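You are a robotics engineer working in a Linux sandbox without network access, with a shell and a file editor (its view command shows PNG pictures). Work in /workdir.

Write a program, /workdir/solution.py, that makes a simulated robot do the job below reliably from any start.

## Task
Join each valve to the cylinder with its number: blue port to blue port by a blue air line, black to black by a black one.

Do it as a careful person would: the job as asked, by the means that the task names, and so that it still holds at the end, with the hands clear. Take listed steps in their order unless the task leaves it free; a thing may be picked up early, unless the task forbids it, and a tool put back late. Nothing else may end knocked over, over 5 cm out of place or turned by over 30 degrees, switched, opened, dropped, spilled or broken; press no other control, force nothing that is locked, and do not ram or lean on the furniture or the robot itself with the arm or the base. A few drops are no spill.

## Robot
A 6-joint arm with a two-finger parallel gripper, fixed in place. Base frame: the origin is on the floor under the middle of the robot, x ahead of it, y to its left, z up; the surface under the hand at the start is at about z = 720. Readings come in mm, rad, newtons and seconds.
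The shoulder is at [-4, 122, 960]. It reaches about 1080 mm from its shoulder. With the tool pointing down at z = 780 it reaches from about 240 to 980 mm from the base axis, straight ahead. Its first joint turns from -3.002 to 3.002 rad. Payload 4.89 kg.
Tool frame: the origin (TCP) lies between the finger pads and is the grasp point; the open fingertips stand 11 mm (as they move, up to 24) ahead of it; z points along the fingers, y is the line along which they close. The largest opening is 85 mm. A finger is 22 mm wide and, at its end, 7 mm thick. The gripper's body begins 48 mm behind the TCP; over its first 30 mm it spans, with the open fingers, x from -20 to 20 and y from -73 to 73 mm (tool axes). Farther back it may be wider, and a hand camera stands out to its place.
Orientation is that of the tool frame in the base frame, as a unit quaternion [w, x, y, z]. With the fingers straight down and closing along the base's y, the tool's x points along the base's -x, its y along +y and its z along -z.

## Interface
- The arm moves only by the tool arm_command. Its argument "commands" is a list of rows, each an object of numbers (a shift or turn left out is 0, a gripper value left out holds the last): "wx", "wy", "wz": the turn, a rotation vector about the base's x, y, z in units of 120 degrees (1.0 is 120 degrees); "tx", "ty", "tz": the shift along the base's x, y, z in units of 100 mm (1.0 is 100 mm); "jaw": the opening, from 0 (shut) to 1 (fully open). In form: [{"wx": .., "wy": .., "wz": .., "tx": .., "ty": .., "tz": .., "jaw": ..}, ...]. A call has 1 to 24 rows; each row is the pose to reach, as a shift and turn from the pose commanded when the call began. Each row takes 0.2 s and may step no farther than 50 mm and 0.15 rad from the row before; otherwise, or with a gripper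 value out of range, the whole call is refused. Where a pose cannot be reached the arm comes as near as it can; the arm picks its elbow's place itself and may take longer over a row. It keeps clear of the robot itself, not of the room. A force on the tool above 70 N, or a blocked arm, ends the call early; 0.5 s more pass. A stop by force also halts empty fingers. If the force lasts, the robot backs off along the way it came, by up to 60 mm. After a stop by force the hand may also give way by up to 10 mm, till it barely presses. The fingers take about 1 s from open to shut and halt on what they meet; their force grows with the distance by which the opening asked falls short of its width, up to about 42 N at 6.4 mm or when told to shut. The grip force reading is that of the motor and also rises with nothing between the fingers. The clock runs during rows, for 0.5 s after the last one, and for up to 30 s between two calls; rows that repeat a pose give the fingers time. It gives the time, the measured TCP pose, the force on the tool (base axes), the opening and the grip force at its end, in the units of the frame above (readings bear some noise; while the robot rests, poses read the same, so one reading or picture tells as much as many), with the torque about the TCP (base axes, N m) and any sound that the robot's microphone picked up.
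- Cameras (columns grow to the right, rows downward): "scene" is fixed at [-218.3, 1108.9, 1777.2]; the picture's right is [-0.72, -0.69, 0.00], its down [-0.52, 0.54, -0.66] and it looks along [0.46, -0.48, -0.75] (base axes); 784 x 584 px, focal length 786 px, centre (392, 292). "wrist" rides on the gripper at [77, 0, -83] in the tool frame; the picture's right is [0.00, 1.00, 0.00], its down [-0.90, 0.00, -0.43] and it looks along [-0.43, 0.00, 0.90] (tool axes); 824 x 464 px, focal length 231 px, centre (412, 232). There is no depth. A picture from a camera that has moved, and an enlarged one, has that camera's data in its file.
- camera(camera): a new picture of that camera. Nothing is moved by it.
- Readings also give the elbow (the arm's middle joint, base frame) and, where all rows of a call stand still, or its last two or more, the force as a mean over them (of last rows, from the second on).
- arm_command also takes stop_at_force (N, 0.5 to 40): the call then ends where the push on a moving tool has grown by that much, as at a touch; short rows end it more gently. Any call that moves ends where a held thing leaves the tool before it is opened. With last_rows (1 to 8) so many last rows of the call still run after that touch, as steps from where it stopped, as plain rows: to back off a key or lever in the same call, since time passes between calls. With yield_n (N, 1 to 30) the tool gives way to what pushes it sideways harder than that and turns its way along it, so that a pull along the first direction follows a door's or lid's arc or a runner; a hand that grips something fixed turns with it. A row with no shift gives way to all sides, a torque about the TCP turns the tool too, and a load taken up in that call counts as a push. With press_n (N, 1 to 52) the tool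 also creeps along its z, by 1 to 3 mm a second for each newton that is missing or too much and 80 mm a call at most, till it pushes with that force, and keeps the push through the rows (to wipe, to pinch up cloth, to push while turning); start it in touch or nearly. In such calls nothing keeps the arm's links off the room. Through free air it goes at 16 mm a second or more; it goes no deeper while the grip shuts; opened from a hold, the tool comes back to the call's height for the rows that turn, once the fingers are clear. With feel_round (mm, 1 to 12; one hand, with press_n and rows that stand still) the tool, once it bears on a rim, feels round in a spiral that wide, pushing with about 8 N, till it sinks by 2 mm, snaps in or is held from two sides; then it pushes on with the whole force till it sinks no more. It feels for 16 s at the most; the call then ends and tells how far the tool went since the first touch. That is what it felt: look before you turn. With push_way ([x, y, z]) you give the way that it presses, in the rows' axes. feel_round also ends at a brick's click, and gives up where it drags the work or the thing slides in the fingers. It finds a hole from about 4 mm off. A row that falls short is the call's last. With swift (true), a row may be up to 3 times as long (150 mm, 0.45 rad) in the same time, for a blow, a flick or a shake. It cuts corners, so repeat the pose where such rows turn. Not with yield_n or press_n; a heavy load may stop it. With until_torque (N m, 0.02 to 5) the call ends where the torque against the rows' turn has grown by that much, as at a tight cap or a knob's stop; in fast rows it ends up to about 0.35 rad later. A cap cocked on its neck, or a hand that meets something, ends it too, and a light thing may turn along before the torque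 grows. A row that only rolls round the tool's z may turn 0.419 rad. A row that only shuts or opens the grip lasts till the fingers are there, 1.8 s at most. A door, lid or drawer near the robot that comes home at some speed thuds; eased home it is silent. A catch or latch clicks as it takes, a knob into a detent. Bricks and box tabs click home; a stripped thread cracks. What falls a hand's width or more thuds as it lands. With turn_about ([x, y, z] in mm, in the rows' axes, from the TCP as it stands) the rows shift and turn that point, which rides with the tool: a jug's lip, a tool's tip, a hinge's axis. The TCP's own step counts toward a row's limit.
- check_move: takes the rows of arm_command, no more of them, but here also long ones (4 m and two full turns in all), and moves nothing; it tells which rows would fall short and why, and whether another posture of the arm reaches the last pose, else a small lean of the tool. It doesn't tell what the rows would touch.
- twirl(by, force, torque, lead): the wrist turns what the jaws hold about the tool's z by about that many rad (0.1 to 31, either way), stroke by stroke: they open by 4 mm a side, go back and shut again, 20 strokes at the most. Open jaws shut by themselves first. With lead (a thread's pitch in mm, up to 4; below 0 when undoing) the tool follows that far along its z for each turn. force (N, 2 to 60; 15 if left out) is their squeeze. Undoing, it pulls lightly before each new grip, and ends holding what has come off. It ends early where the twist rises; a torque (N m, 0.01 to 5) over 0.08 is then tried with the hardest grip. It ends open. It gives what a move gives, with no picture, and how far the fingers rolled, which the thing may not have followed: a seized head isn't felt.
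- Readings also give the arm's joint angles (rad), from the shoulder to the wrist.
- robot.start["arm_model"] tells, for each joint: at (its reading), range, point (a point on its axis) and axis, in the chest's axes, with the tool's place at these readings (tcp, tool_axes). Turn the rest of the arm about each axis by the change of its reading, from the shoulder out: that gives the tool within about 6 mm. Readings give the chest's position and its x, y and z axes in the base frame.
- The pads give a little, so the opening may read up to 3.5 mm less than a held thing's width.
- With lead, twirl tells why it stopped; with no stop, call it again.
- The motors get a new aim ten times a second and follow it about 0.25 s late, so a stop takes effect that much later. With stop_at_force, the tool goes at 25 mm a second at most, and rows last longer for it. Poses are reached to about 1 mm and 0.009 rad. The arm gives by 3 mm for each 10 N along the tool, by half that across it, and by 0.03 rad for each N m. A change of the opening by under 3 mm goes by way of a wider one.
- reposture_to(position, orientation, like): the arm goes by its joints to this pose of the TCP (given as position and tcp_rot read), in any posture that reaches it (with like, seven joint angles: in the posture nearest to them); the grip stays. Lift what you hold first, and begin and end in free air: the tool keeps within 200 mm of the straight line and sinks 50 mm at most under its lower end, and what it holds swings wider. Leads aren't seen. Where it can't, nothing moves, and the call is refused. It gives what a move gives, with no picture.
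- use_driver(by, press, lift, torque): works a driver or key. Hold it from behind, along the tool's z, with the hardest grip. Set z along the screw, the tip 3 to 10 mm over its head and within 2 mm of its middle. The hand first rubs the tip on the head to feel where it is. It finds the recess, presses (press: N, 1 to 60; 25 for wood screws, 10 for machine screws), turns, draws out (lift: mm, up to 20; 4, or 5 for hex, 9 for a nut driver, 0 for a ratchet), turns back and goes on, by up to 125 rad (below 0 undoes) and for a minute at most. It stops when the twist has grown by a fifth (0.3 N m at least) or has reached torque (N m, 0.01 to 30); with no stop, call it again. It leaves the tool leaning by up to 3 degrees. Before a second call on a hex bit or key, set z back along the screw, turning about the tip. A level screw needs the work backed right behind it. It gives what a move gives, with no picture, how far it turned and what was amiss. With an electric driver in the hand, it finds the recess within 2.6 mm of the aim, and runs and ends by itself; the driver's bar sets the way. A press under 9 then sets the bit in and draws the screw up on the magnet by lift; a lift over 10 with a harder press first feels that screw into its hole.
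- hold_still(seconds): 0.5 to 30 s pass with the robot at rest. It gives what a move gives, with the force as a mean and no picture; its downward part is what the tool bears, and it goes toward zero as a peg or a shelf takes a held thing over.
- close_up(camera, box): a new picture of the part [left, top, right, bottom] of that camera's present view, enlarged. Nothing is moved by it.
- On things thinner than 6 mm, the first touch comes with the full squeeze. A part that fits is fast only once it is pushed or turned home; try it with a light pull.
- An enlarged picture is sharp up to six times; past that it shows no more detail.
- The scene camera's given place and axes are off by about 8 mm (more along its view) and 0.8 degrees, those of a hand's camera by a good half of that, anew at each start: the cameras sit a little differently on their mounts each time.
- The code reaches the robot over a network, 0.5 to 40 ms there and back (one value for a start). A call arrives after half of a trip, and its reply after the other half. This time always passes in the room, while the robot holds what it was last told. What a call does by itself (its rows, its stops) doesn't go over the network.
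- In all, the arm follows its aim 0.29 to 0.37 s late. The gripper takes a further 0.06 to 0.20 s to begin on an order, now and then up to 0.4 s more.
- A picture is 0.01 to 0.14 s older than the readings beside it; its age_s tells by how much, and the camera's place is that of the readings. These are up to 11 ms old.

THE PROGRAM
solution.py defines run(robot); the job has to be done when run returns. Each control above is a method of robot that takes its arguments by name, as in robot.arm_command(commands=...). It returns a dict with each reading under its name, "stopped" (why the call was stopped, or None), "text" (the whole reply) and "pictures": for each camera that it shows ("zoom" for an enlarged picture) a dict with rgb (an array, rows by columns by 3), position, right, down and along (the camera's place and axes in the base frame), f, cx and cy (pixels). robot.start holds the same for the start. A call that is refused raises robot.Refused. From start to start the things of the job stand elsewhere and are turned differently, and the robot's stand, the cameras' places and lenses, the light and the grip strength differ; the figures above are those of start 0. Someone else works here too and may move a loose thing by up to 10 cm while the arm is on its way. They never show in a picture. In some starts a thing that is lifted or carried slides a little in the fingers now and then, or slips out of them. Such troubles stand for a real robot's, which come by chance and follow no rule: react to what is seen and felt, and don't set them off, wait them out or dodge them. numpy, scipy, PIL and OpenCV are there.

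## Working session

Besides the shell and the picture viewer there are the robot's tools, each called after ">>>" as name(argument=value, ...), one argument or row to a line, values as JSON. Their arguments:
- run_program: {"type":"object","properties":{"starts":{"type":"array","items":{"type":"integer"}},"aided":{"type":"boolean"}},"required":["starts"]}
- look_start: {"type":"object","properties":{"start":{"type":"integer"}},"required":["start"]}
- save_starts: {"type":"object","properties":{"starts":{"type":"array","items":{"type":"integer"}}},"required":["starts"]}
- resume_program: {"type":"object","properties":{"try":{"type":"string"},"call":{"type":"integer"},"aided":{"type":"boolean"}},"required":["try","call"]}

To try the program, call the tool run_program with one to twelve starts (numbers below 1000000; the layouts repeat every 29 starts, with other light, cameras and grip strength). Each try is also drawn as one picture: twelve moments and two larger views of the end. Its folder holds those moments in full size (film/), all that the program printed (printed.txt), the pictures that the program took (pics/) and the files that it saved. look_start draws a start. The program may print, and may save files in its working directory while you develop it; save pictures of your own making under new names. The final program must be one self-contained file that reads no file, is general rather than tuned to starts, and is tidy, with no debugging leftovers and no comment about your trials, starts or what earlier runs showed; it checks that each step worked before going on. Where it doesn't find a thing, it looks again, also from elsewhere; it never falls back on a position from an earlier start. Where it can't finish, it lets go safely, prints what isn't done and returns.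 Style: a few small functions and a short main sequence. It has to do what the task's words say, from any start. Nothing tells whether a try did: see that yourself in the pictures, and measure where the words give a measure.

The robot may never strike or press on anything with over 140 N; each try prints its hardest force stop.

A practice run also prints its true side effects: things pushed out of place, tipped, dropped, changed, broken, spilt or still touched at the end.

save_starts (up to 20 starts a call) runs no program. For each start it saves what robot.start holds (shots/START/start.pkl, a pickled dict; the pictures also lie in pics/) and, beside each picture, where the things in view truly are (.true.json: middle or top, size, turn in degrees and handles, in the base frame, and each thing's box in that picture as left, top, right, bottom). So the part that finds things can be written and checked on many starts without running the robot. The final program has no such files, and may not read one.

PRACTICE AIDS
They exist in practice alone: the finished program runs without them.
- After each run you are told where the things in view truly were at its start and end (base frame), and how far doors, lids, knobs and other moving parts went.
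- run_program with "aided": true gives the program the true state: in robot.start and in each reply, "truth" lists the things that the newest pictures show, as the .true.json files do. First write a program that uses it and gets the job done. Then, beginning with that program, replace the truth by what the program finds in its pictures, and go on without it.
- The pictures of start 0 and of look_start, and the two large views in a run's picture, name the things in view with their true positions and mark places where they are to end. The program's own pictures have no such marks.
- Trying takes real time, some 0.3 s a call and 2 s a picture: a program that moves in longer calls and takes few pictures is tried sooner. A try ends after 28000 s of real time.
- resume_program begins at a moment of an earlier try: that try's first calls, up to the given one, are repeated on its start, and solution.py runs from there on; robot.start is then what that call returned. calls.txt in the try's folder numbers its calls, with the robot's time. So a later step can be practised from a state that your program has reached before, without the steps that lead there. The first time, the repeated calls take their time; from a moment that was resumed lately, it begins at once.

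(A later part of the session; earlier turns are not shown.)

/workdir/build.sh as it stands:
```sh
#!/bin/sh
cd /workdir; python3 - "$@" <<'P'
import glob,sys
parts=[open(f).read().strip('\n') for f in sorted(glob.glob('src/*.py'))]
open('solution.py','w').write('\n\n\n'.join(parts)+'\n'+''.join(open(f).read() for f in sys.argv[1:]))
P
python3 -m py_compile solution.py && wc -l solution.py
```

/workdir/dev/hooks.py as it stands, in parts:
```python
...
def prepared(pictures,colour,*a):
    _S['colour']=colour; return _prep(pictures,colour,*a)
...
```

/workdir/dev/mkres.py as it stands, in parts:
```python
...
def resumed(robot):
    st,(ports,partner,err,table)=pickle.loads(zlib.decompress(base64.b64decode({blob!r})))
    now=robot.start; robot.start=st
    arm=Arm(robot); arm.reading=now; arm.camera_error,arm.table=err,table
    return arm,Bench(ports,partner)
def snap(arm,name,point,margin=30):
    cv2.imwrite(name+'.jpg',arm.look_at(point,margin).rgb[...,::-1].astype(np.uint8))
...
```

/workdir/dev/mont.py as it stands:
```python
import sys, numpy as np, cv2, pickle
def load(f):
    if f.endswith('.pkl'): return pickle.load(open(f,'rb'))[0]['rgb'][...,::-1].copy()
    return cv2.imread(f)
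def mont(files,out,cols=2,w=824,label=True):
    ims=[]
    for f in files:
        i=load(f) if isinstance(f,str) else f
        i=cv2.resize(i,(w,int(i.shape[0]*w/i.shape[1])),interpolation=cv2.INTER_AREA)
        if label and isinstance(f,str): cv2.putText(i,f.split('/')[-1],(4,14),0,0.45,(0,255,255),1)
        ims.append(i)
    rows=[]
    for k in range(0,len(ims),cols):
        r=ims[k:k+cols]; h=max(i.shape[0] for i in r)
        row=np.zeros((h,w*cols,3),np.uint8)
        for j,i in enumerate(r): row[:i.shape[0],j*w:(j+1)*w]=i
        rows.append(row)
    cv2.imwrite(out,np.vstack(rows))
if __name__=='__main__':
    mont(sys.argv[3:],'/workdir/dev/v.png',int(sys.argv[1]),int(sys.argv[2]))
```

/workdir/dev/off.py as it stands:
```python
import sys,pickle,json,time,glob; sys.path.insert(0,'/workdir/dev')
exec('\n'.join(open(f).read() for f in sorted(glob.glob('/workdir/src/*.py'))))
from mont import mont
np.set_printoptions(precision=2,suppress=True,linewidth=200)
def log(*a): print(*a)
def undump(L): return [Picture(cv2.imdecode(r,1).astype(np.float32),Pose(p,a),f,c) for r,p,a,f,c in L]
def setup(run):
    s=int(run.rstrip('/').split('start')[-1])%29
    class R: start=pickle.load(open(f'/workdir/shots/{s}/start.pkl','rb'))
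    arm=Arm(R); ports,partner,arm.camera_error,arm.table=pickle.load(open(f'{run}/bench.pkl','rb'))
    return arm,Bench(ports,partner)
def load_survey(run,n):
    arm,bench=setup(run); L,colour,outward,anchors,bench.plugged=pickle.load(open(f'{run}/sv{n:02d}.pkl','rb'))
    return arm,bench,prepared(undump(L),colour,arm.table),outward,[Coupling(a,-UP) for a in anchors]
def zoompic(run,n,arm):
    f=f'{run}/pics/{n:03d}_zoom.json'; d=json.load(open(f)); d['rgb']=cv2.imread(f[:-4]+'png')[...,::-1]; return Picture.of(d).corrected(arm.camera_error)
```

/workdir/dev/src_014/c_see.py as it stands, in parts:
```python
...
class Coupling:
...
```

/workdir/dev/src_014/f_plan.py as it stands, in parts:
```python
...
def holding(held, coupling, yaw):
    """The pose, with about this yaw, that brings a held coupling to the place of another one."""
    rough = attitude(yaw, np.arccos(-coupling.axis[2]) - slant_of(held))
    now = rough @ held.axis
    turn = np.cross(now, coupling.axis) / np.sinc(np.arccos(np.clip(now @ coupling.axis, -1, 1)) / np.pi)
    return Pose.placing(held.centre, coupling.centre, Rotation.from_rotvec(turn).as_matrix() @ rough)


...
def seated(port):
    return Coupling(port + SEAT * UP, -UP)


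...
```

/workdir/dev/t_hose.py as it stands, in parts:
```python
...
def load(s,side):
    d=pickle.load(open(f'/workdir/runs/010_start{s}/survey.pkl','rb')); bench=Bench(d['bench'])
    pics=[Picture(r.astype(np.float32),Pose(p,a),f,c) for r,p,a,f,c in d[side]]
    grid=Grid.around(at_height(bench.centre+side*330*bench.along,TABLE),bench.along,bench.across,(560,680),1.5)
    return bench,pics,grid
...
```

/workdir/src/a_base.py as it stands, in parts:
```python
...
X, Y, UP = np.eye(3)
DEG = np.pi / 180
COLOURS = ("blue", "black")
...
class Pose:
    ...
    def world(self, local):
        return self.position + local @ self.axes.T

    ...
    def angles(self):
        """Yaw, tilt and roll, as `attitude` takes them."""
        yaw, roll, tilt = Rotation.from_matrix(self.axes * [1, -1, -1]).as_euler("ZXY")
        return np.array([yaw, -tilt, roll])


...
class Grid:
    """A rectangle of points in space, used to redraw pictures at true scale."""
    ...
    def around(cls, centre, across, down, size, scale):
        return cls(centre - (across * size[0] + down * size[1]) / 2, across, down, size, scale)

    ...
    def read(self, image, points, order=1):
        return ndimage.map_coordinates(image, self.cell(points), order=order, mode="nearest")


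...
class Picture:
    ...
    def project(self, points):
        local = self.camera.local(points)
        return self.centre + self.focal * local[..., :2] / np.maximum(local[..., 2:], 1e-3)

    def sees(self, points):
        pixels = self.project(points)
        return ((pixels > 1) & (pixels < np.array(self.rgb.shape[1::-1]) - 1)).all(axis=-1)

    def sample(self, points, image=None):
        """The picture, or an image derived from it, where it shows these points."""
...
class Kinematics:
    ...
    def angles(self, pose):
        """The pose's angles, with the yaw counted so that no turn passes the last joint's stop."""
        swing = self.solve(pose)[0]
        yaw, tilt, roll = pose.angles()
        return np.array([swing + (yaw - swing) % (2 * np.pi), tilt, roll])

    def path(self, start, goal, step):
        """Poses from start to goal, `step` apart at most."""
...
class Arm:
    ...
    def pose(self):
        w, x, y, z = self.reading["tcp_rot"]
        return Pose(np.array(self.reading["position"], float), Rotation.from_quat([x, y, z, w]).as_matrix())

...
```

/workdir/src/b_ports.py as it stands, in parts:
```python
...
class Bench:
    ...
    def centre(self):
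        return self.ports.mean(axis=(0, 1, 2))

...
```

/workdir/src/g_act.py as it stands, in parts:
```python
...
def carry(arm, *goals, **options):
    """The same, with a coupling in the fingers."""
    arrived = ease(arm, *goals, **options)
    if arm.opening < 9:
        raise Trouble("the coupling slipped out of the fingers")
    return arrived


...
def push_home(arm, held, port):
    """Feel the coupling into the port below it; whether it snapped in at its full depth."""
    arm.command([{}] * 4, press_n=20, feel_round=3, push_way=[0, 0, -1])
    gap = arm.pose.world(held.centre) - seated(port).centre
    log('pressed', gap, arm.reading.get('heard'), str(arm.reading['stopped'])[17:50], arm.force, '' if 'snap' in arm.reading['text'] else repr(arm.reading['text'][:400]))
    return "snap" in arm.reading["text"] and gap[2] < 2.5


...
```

>>> resume_program(
  try="015_start15",
  call=94,
)

```text
start 15: the program ran to its end; ended at 288 s after 21 calls; force stops 0; side effects: black hose a is still touched; black hose is still touched; picture: runs/017_start15/film.png
truly, at the start (base frame, mm): air line middle [200.0, 642.0, 723.0]; hose coupling middle [249.0, 531.0, 727.0], turned 74.0 degrees; hose coupling middle [286.0, 557.0, 727.0], turned -147.0 degrees; air line middle [64.0, 673.0, 724.0]; hose coupling middle [173.0, 613.0, 727.0], turned -111.0 degrees; hose coupling middle [180.0, 658.0, 727.0], turned -114.0 degrees; air line middle [35.0, 645.0, 724.0]; hose coupling middle [107.0, 548.0, 727.0], turned -136.0 degrees; hose coupling middle [138.0, 580.0, 727.0], turned -6.0 degrees; air line middle [300.0, 850.0, 723.0]; hose coupling middle [306.0, 729.0, 727.0], turned 15.0 degrees; hose coupling middle [350.0, 740.0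, 727.0], turned -167.0 degrees; air line middle [601.0, 181.0, 725.0]; hose coupling middle [482.0, 174.0, 727.0], turned 82.0 degrees; hose coupling middle [485.0, 216.0, 727.0], turned 75.0 degrees; air line middle [698.0, 306.0, 723.0]
truly, at the end (base frame, mm): air line middle [200.0, 642.0, 723.0]; hose coupling middle [249.0, 531.0, 727.0], turned 74.0 degrees; hose coupling middle [286.0, 557.0, 727.0], turned -147.0 degrees; air line middle [64.0, 673.0, 724.0]; hose coupling middle [173.0, 613.0, 727.0], turned -111.0 degrees; hose coupling middle [180.0, 658.0, 727.0], turned -114.0 degrees; air line middle [35.0, 645.0, 724.0]; hose coupling middle [107.0, 548.0, 727.0], turned -136.0 degrees; hose coupling middle [138.0, 580.0, 727.0], turned -6.0 degrees; air line middle [300.0, 850.0, 723.0]; hose coupling middle [306.0, 729.0, 727.0], turned 15.0 degrees; hose coupling middle [350.0, 740.0, 727.0], turned -167.0 degrees; air line middle [468.0, 423.0, 781.0]; hose coupling middle [343.0, 459.0, 777.0], turned 49.0 degrees; hose coupling middle [546.0, 266.0, 727.0], turned 3.0 degrees; air line middle [394.0, 494.0, 781.0]
True [-0.2 -0.8  0.6] [-10.8  -8.8   9.9]
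True [-0.1 -0.5 -0.3] [ 0.  -0.1 14.2]
True [0.  0.3 0.2] [-16.3 -14.2   9.8]
True [-0.6  0.2  0.2] [-0.4 -0.3 14.3]
False [0.1 0.1 0. ] [-21.1 -17.7  10.1]
True [-0.1  0.2  0.1] [-0.3 -0.5 13.6]
False [-0.5  0.3  3.9]
```

```bash
cd /workdir && r=runs/017_start15; python3 dev/mont.py 3 560 $r/a??.jpg
```

```text
(no output)
```

View /workdir/dev/v.png

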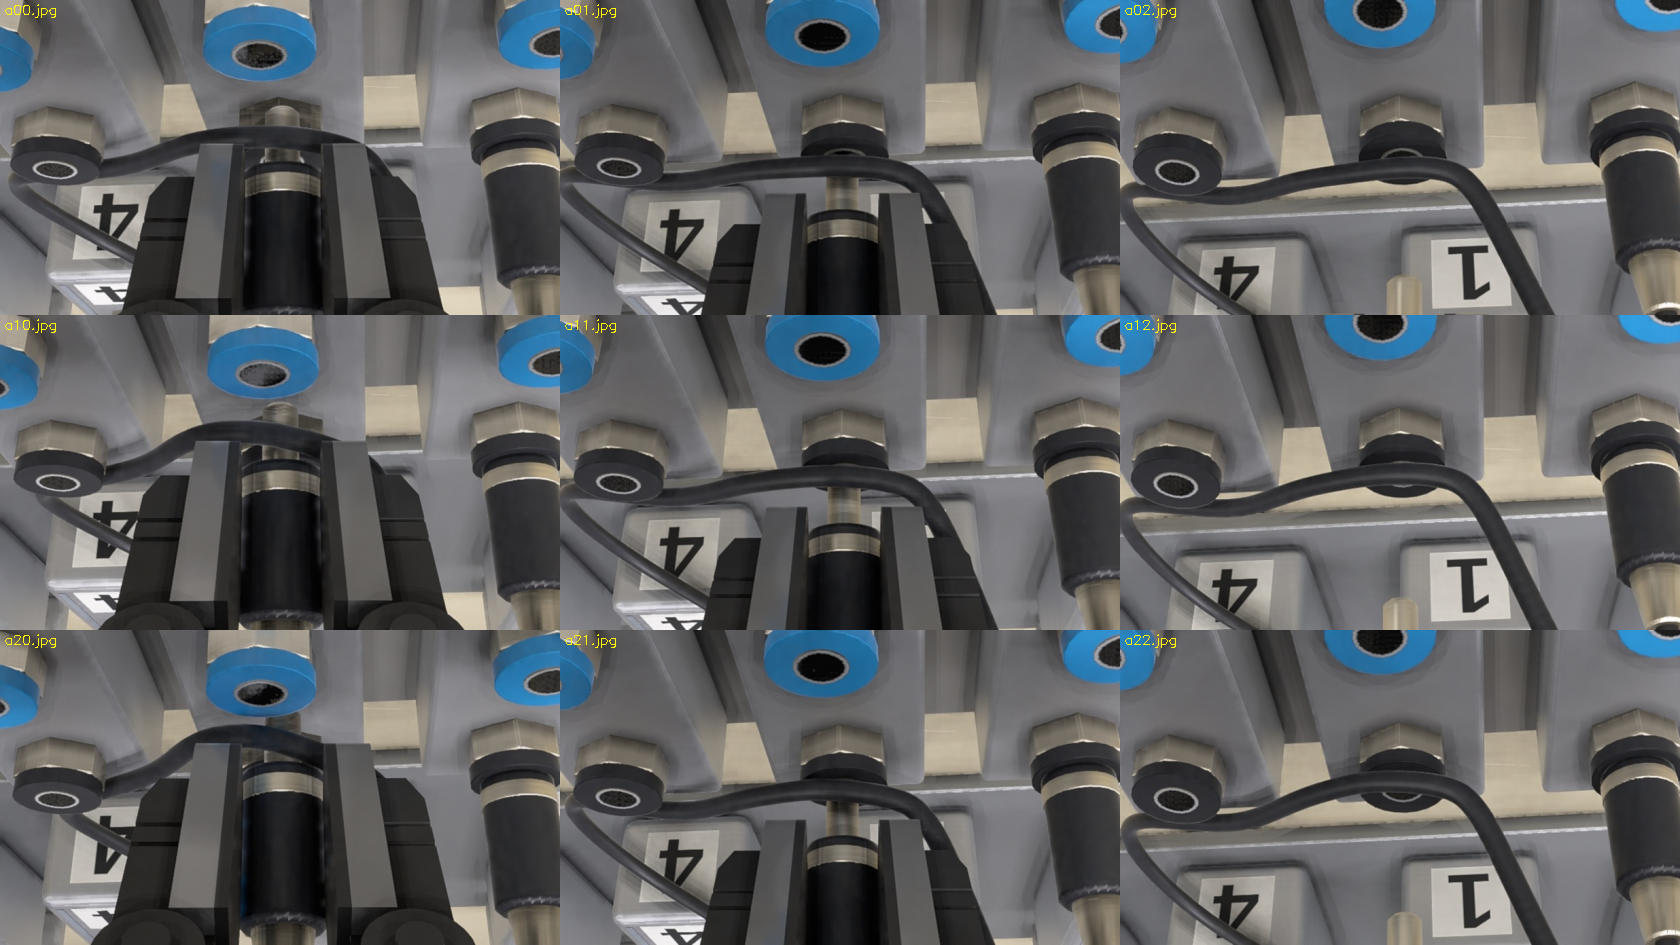

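```bash
cd /workdir && cat > dev/e1.py <<'E'
def run(robot):
    arm,bench=resumed(robot); key=(0,1,2); bench.plugged={(0,1,3),(1,1,2)}; port=bench.ports[key]
    held=Coupling(np.array([-8.4,.3,20.8]),np.array([np.sin(33*DEG),0,np.cos(33*DEG)])); lean=arm.pose.angles()[0]
    at=lambda offset: holding(held, seated(port + offset), lean)
    carry(arm,at(35*UP),step=4,limit=25)
    w=-bench.across
    for k,R in enumerate((40,55,70)):
        ok=carry(arm,at(35*UP-20*w),at(14.5*UP-20*w),at(14.5*UP+14*w),at(8*UP+25*w),at(8*UP+R*w),step=8); print(ok,arm.force,arm.pose.position-at(0*UP).position); snap(arm,f'a{k}0',port+R*w/2,50)
        ok=carry(arm,at(8*UP+25*w),at(14.5*UP+14*w),at(14.5*UP),step=8); print(ok,arm.force,arm.pose.position-at(0*UP).position); snap(arm,f'a{k}1',port)
        ok=carry(arm,at(40*UP),step=5); snap(arm,f'a{k}2',port)
    carry(arm,at(17*UP))
    print(push_home(arm,held,port),arm.pose.world(held.centre)-seated(port).centre)
E
python3 dev/mkres.py 015_start15 dev/e1.py
```

```text
1495 solution.py
```

>>> resume_program(
  try="015_start15",
  call=94,
)

```text
start 15: the program ran to its end; ended at 294 s after 21 calls; force stops 0; side effects: black hose a is still touched; black hose is still touched; picture: runs/018_start15/film.png
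truly, at the start (base frame, mm): air line middle [200.0, 642.0, 723.0]; hose coupling middle [249.0, 531.0, 727.0], turned 74.0 degrees; hose coupling middle [286.0, 557.0, 727.0], turned -147.0 degrees; air line middle [64.0, 673.0, 724.0]; hose coupling middle [173.0, 613.0, 727.0], turned -111.0 degrees; hose coupling middle [180.0, 658.0, 727.0], turned -114.0 degrees; air line middle [35.0, 645.0, 724.0]; hose coupling middle [107.0, 548.0, 727.0], turned -136.0 degrees; hose coupling middle [138.0, 580.0, 727.0], turned -6.0 degrees; air line middle [300.0, 850.0, 723.0]; hose coupling middle [306.0, 729.0, 727.0], turned 15.0 degrees; hose coupling middle [350.0, 740.0, 727.0], turned -167.0 degrees; air line middle [601.0, 181.0, 725.0]; hose coupling middle [482.0, 174.0, 727.0], turned 82.0 degrees; hose coupling middle [485.0, 216.0, 727.0], turned 75.0 degrees; air line middle [698.0, 306.0, 723.0]
truly, at the end (base frame, mm): air line middle [200.0, 642.0, 723.0]; hose coupling middle [249.0, 531.0, 727.0], turned 74.0 degrees; hose coupling middle [286.0, 557.0, 727.0], turned -147.0 degrees; air line middle [64.0, 673.0, 724.0]; hose coupling middle [173.0, 613.0, 727.0], turned -111.0 degrees; hose coupling middle [180.0, 658.0, 727.0], turned -114.0 degrees; air line middle [35.0, 645.0, 724.0]; hose coupling middle [107.0, 548.0, 727.0], turned -136.0 degrees; hose coupling middle [138.0, 580.0, 727.0], turned -6.0 degrees; air line middle [300.0, 850.0, 723.0]; hose coupling middle [306.0, 729.0, 727.0], turned 15.0 degrees; hose coupling middle [350.0, 740.0, 727.0], turned -167.0 degrees; air line middle [471.0, 423.0, 780.0]; hose coupling middle [344.0, 459.0, 777.0], turned 48.0 degrees; hose coupling middle [543.0, 265.0, 727.0], turned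 4.0 degrees; air line middle [395.0, 493.0, 781.0]
True [-1.  -2.   1.1] [28.8 29.1  8.3]
True [-0.2 -0.4 -0.3] [ 0.   0.3 14.5]
True [-0.6 -1.4  0.5] [38.9 38.2  8.4]
True [-0.6  0.3  0.2] [-0.3  0.4 14.2]
True [-0.1 -0.2 -0.3] [49.8 49.4  8.3]
True [ 0.4  0.  -0.2] [-0.5  0.5 13.6]
False [0.4 0.4 3.6]
```

```bash
cd /workdir && r=runs/018_start15; python3 dev/mont.py 3 520 $r/a??.jpg
```

```text
(no output)
```

View /workdir/dev/v.png

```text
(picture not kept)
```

```bash
cd /workdir; grep scene runs/015_start9/log.txt | tr '\n' ' ' | cut -c1-400; echo; grep scene runs/015_start7/log.txt | tr '\n' ' ' | cut -c1-300; python3 - <<'E'
import sys; sys.path.insert(0,'dev')
from mont import *
fs=['runs/015_start15/sc02.jpg','runs/015_start15/sc03.jpg','runs/015_start7/sc09.jpg','runs/015_start7/sc10.jpg','runs/015_start9/sc15.jpg','runs/015_start9/sc16.jpg']
mont([cv2.imread(f)[60:520,80:700] for f in fs],'dev/v.png',2,800)
E
```

```text
119 scene 1 195 scene 2 307 scene 3 372 scene 4 463 scene 5 581 scene 6 694 scene 7 770 scene 8 860 scene 9 931 scene 10 1003 scene 11 1068 scene 12 1182 scene 13 1257 scene 14 1334 scene 15 1418 scene 16 1580 scene 17 1722 scene 18 1908 scene 19 2072 scene 20 

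115 scene 1 185 scene 2 269 scene 3 332 scene 4 408 scene 5 505 scene 6 580 scene 7 649 scene 8 738 scene 9 815 scene 10 1009 scene 11 1148 scene 12 1216 scene 13 1326 scene 14 1501 scene 15 1567 scene 16 1654 scene 17 1729 scene 18 1807 scene 19 1874 scene 20 
```

View /workdir/dev/v.png

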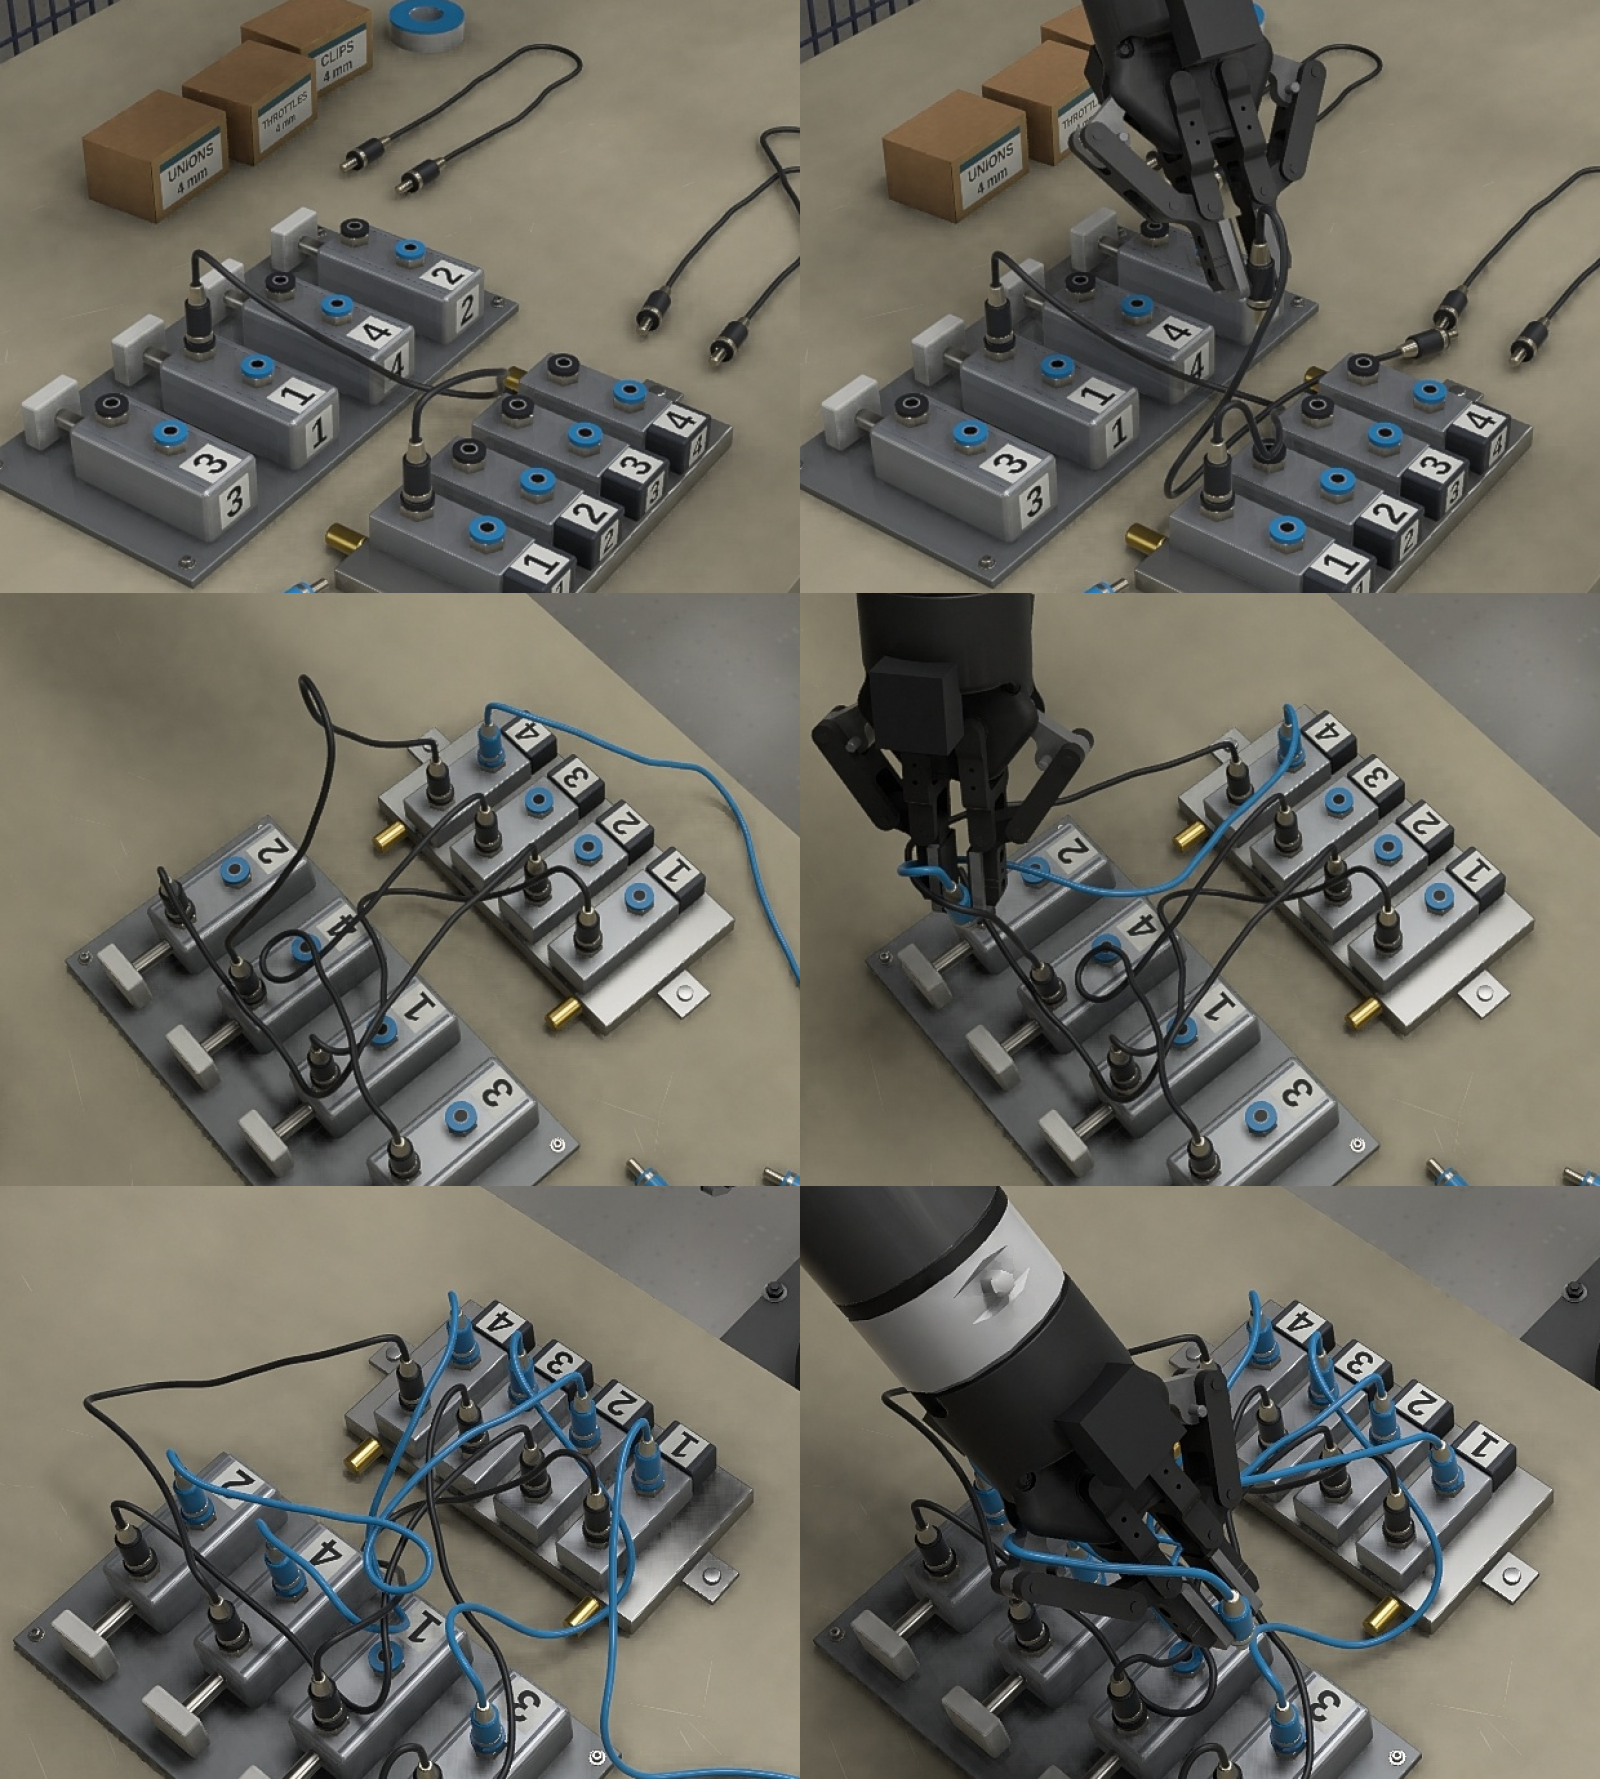

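```bash
cd /workdir && cat > dev/t7.py <<'E'
exec(open('/workdir/dev/off.py').read())
def hose_cloud(pictures, table, centre, half=85, th=0.3):
    grid=Grid.around(centre,X,Y,(2*half,2*half),0.8)
    points=grid.points()+np.arange(1.,110,2)[:,None,None,None]*UP
    best=0
    for colour in COLOURS:
        layers=[]
        for view in prepared(pictures,colour,table):
            px=int(9*view.focal/np.linalg.norm(view.camera.position-centre-40*UP))|1
            share,relief=np.moveaxis(view.relief,2,0)
            thin=np.tanh(cv2.morphologyEx(np.ascontiguousarray(relief),cv2.MORPH_TOPHAT,cv2.getStructuringElement(cv2.MORPH_ELLIPSE,(px,px))))
            img=(share*(0.35+0.65*thin)).astype(np.float32)
            layers.append(view.sample(points,img)*view.sees(points))
        layers=np.sort(layers,axis=0)
        best=np.maximum(best,(layers[0]+2*layers[1]+layers[2])/4)
    return points,best
def draw(pics,P,centre,k=0):
    q=pics[k]; im=np.ascontiguousarray(q.rgb[...,::-1].astype(np.uint8))
    P=P[np.argsort(P[:,2])]; col=cv2.applyColorMap(np.clip((P[:,2]-centre[2])*2.3,0,255).astype(np.uint8)[:,None],cv2.COLORMAP_JET)[:,0]
    for p,c in zip(q.project(P),col): cv2.circle(im,tuple(int(x) for x in p),1,tuple(int(x) for x in c),-1)
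    return im
def plan(P,centre,bench,half=85):
    im=np.full((4*half+1,4*half+1,3),255,np.uint8); P=P[np.argsort(P[:,2])]
    f=lambda p:(int(2*half+2*(p-centre)@bench.along),int(2*half+2*(p-centre)@bench.across))
    for p in bench.ports.reshape(-1,3): cv2.circle(im,f(p),16,(0,0,0),1)
    col=cv2.applyColorMap(np.clip((P[:,2]-centre[2])*2.3,0,255).astype(np.uint8)[:,None],cv2.COLORMAP_JET)[:,0] if len(P) else []
    for p,c in zip(P,col): cv2.circle(im,f(p),1,tuple(int(x) for x in c),-1)
    return im
if __name__=='__main__':
    ims=[]
    for run in ('014_start10','014_start25'):
        run='/workdir/runs/'+run
        arm,bench=setup(run); L,pl=pickle.load(open(f'{run}/final.pkl','rb')); pics=undump(L)
        for key in ((1,0,1),(0,1,2)):
            c=bench.ports[key]; t=time.time(); pts,sc=hose_cloud(pics,arm.table,c); print(time.time()-t,[(sc>x).sum() for x in (.3,.4,.5,.6)])
            g=Grid.around(c+30*UP,bench.along,bench.across,(170,170),2.); ims.append(np.ascontiguousarray(pics[2].sample(g.points())[...,::-1].astype(np.uint8)))
            ims+=[plan(pts[sc>x],c,bench) for x in (.45,.6,.72)]
    mont(ims,'/workdir/dev/v.png',4,341)
E
python3 dev/t7.py
```

```text
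1.4036872386932373 [np.int64(58673), np.int64(39363), np.int64(26833), np.int64(18325)]
1.3221721649169922 [np.int64(37324), np.int64(28475), np.int64(21635), np.int64(16464)]
1.396838903427124 [np.int64(124654), np.int64(68086), np.int64(44015), np.int64(29712)]
1.29180908203125 [np.int64(47515), np.int64(36173), np.int64(28084), np.int64(21324)]
```

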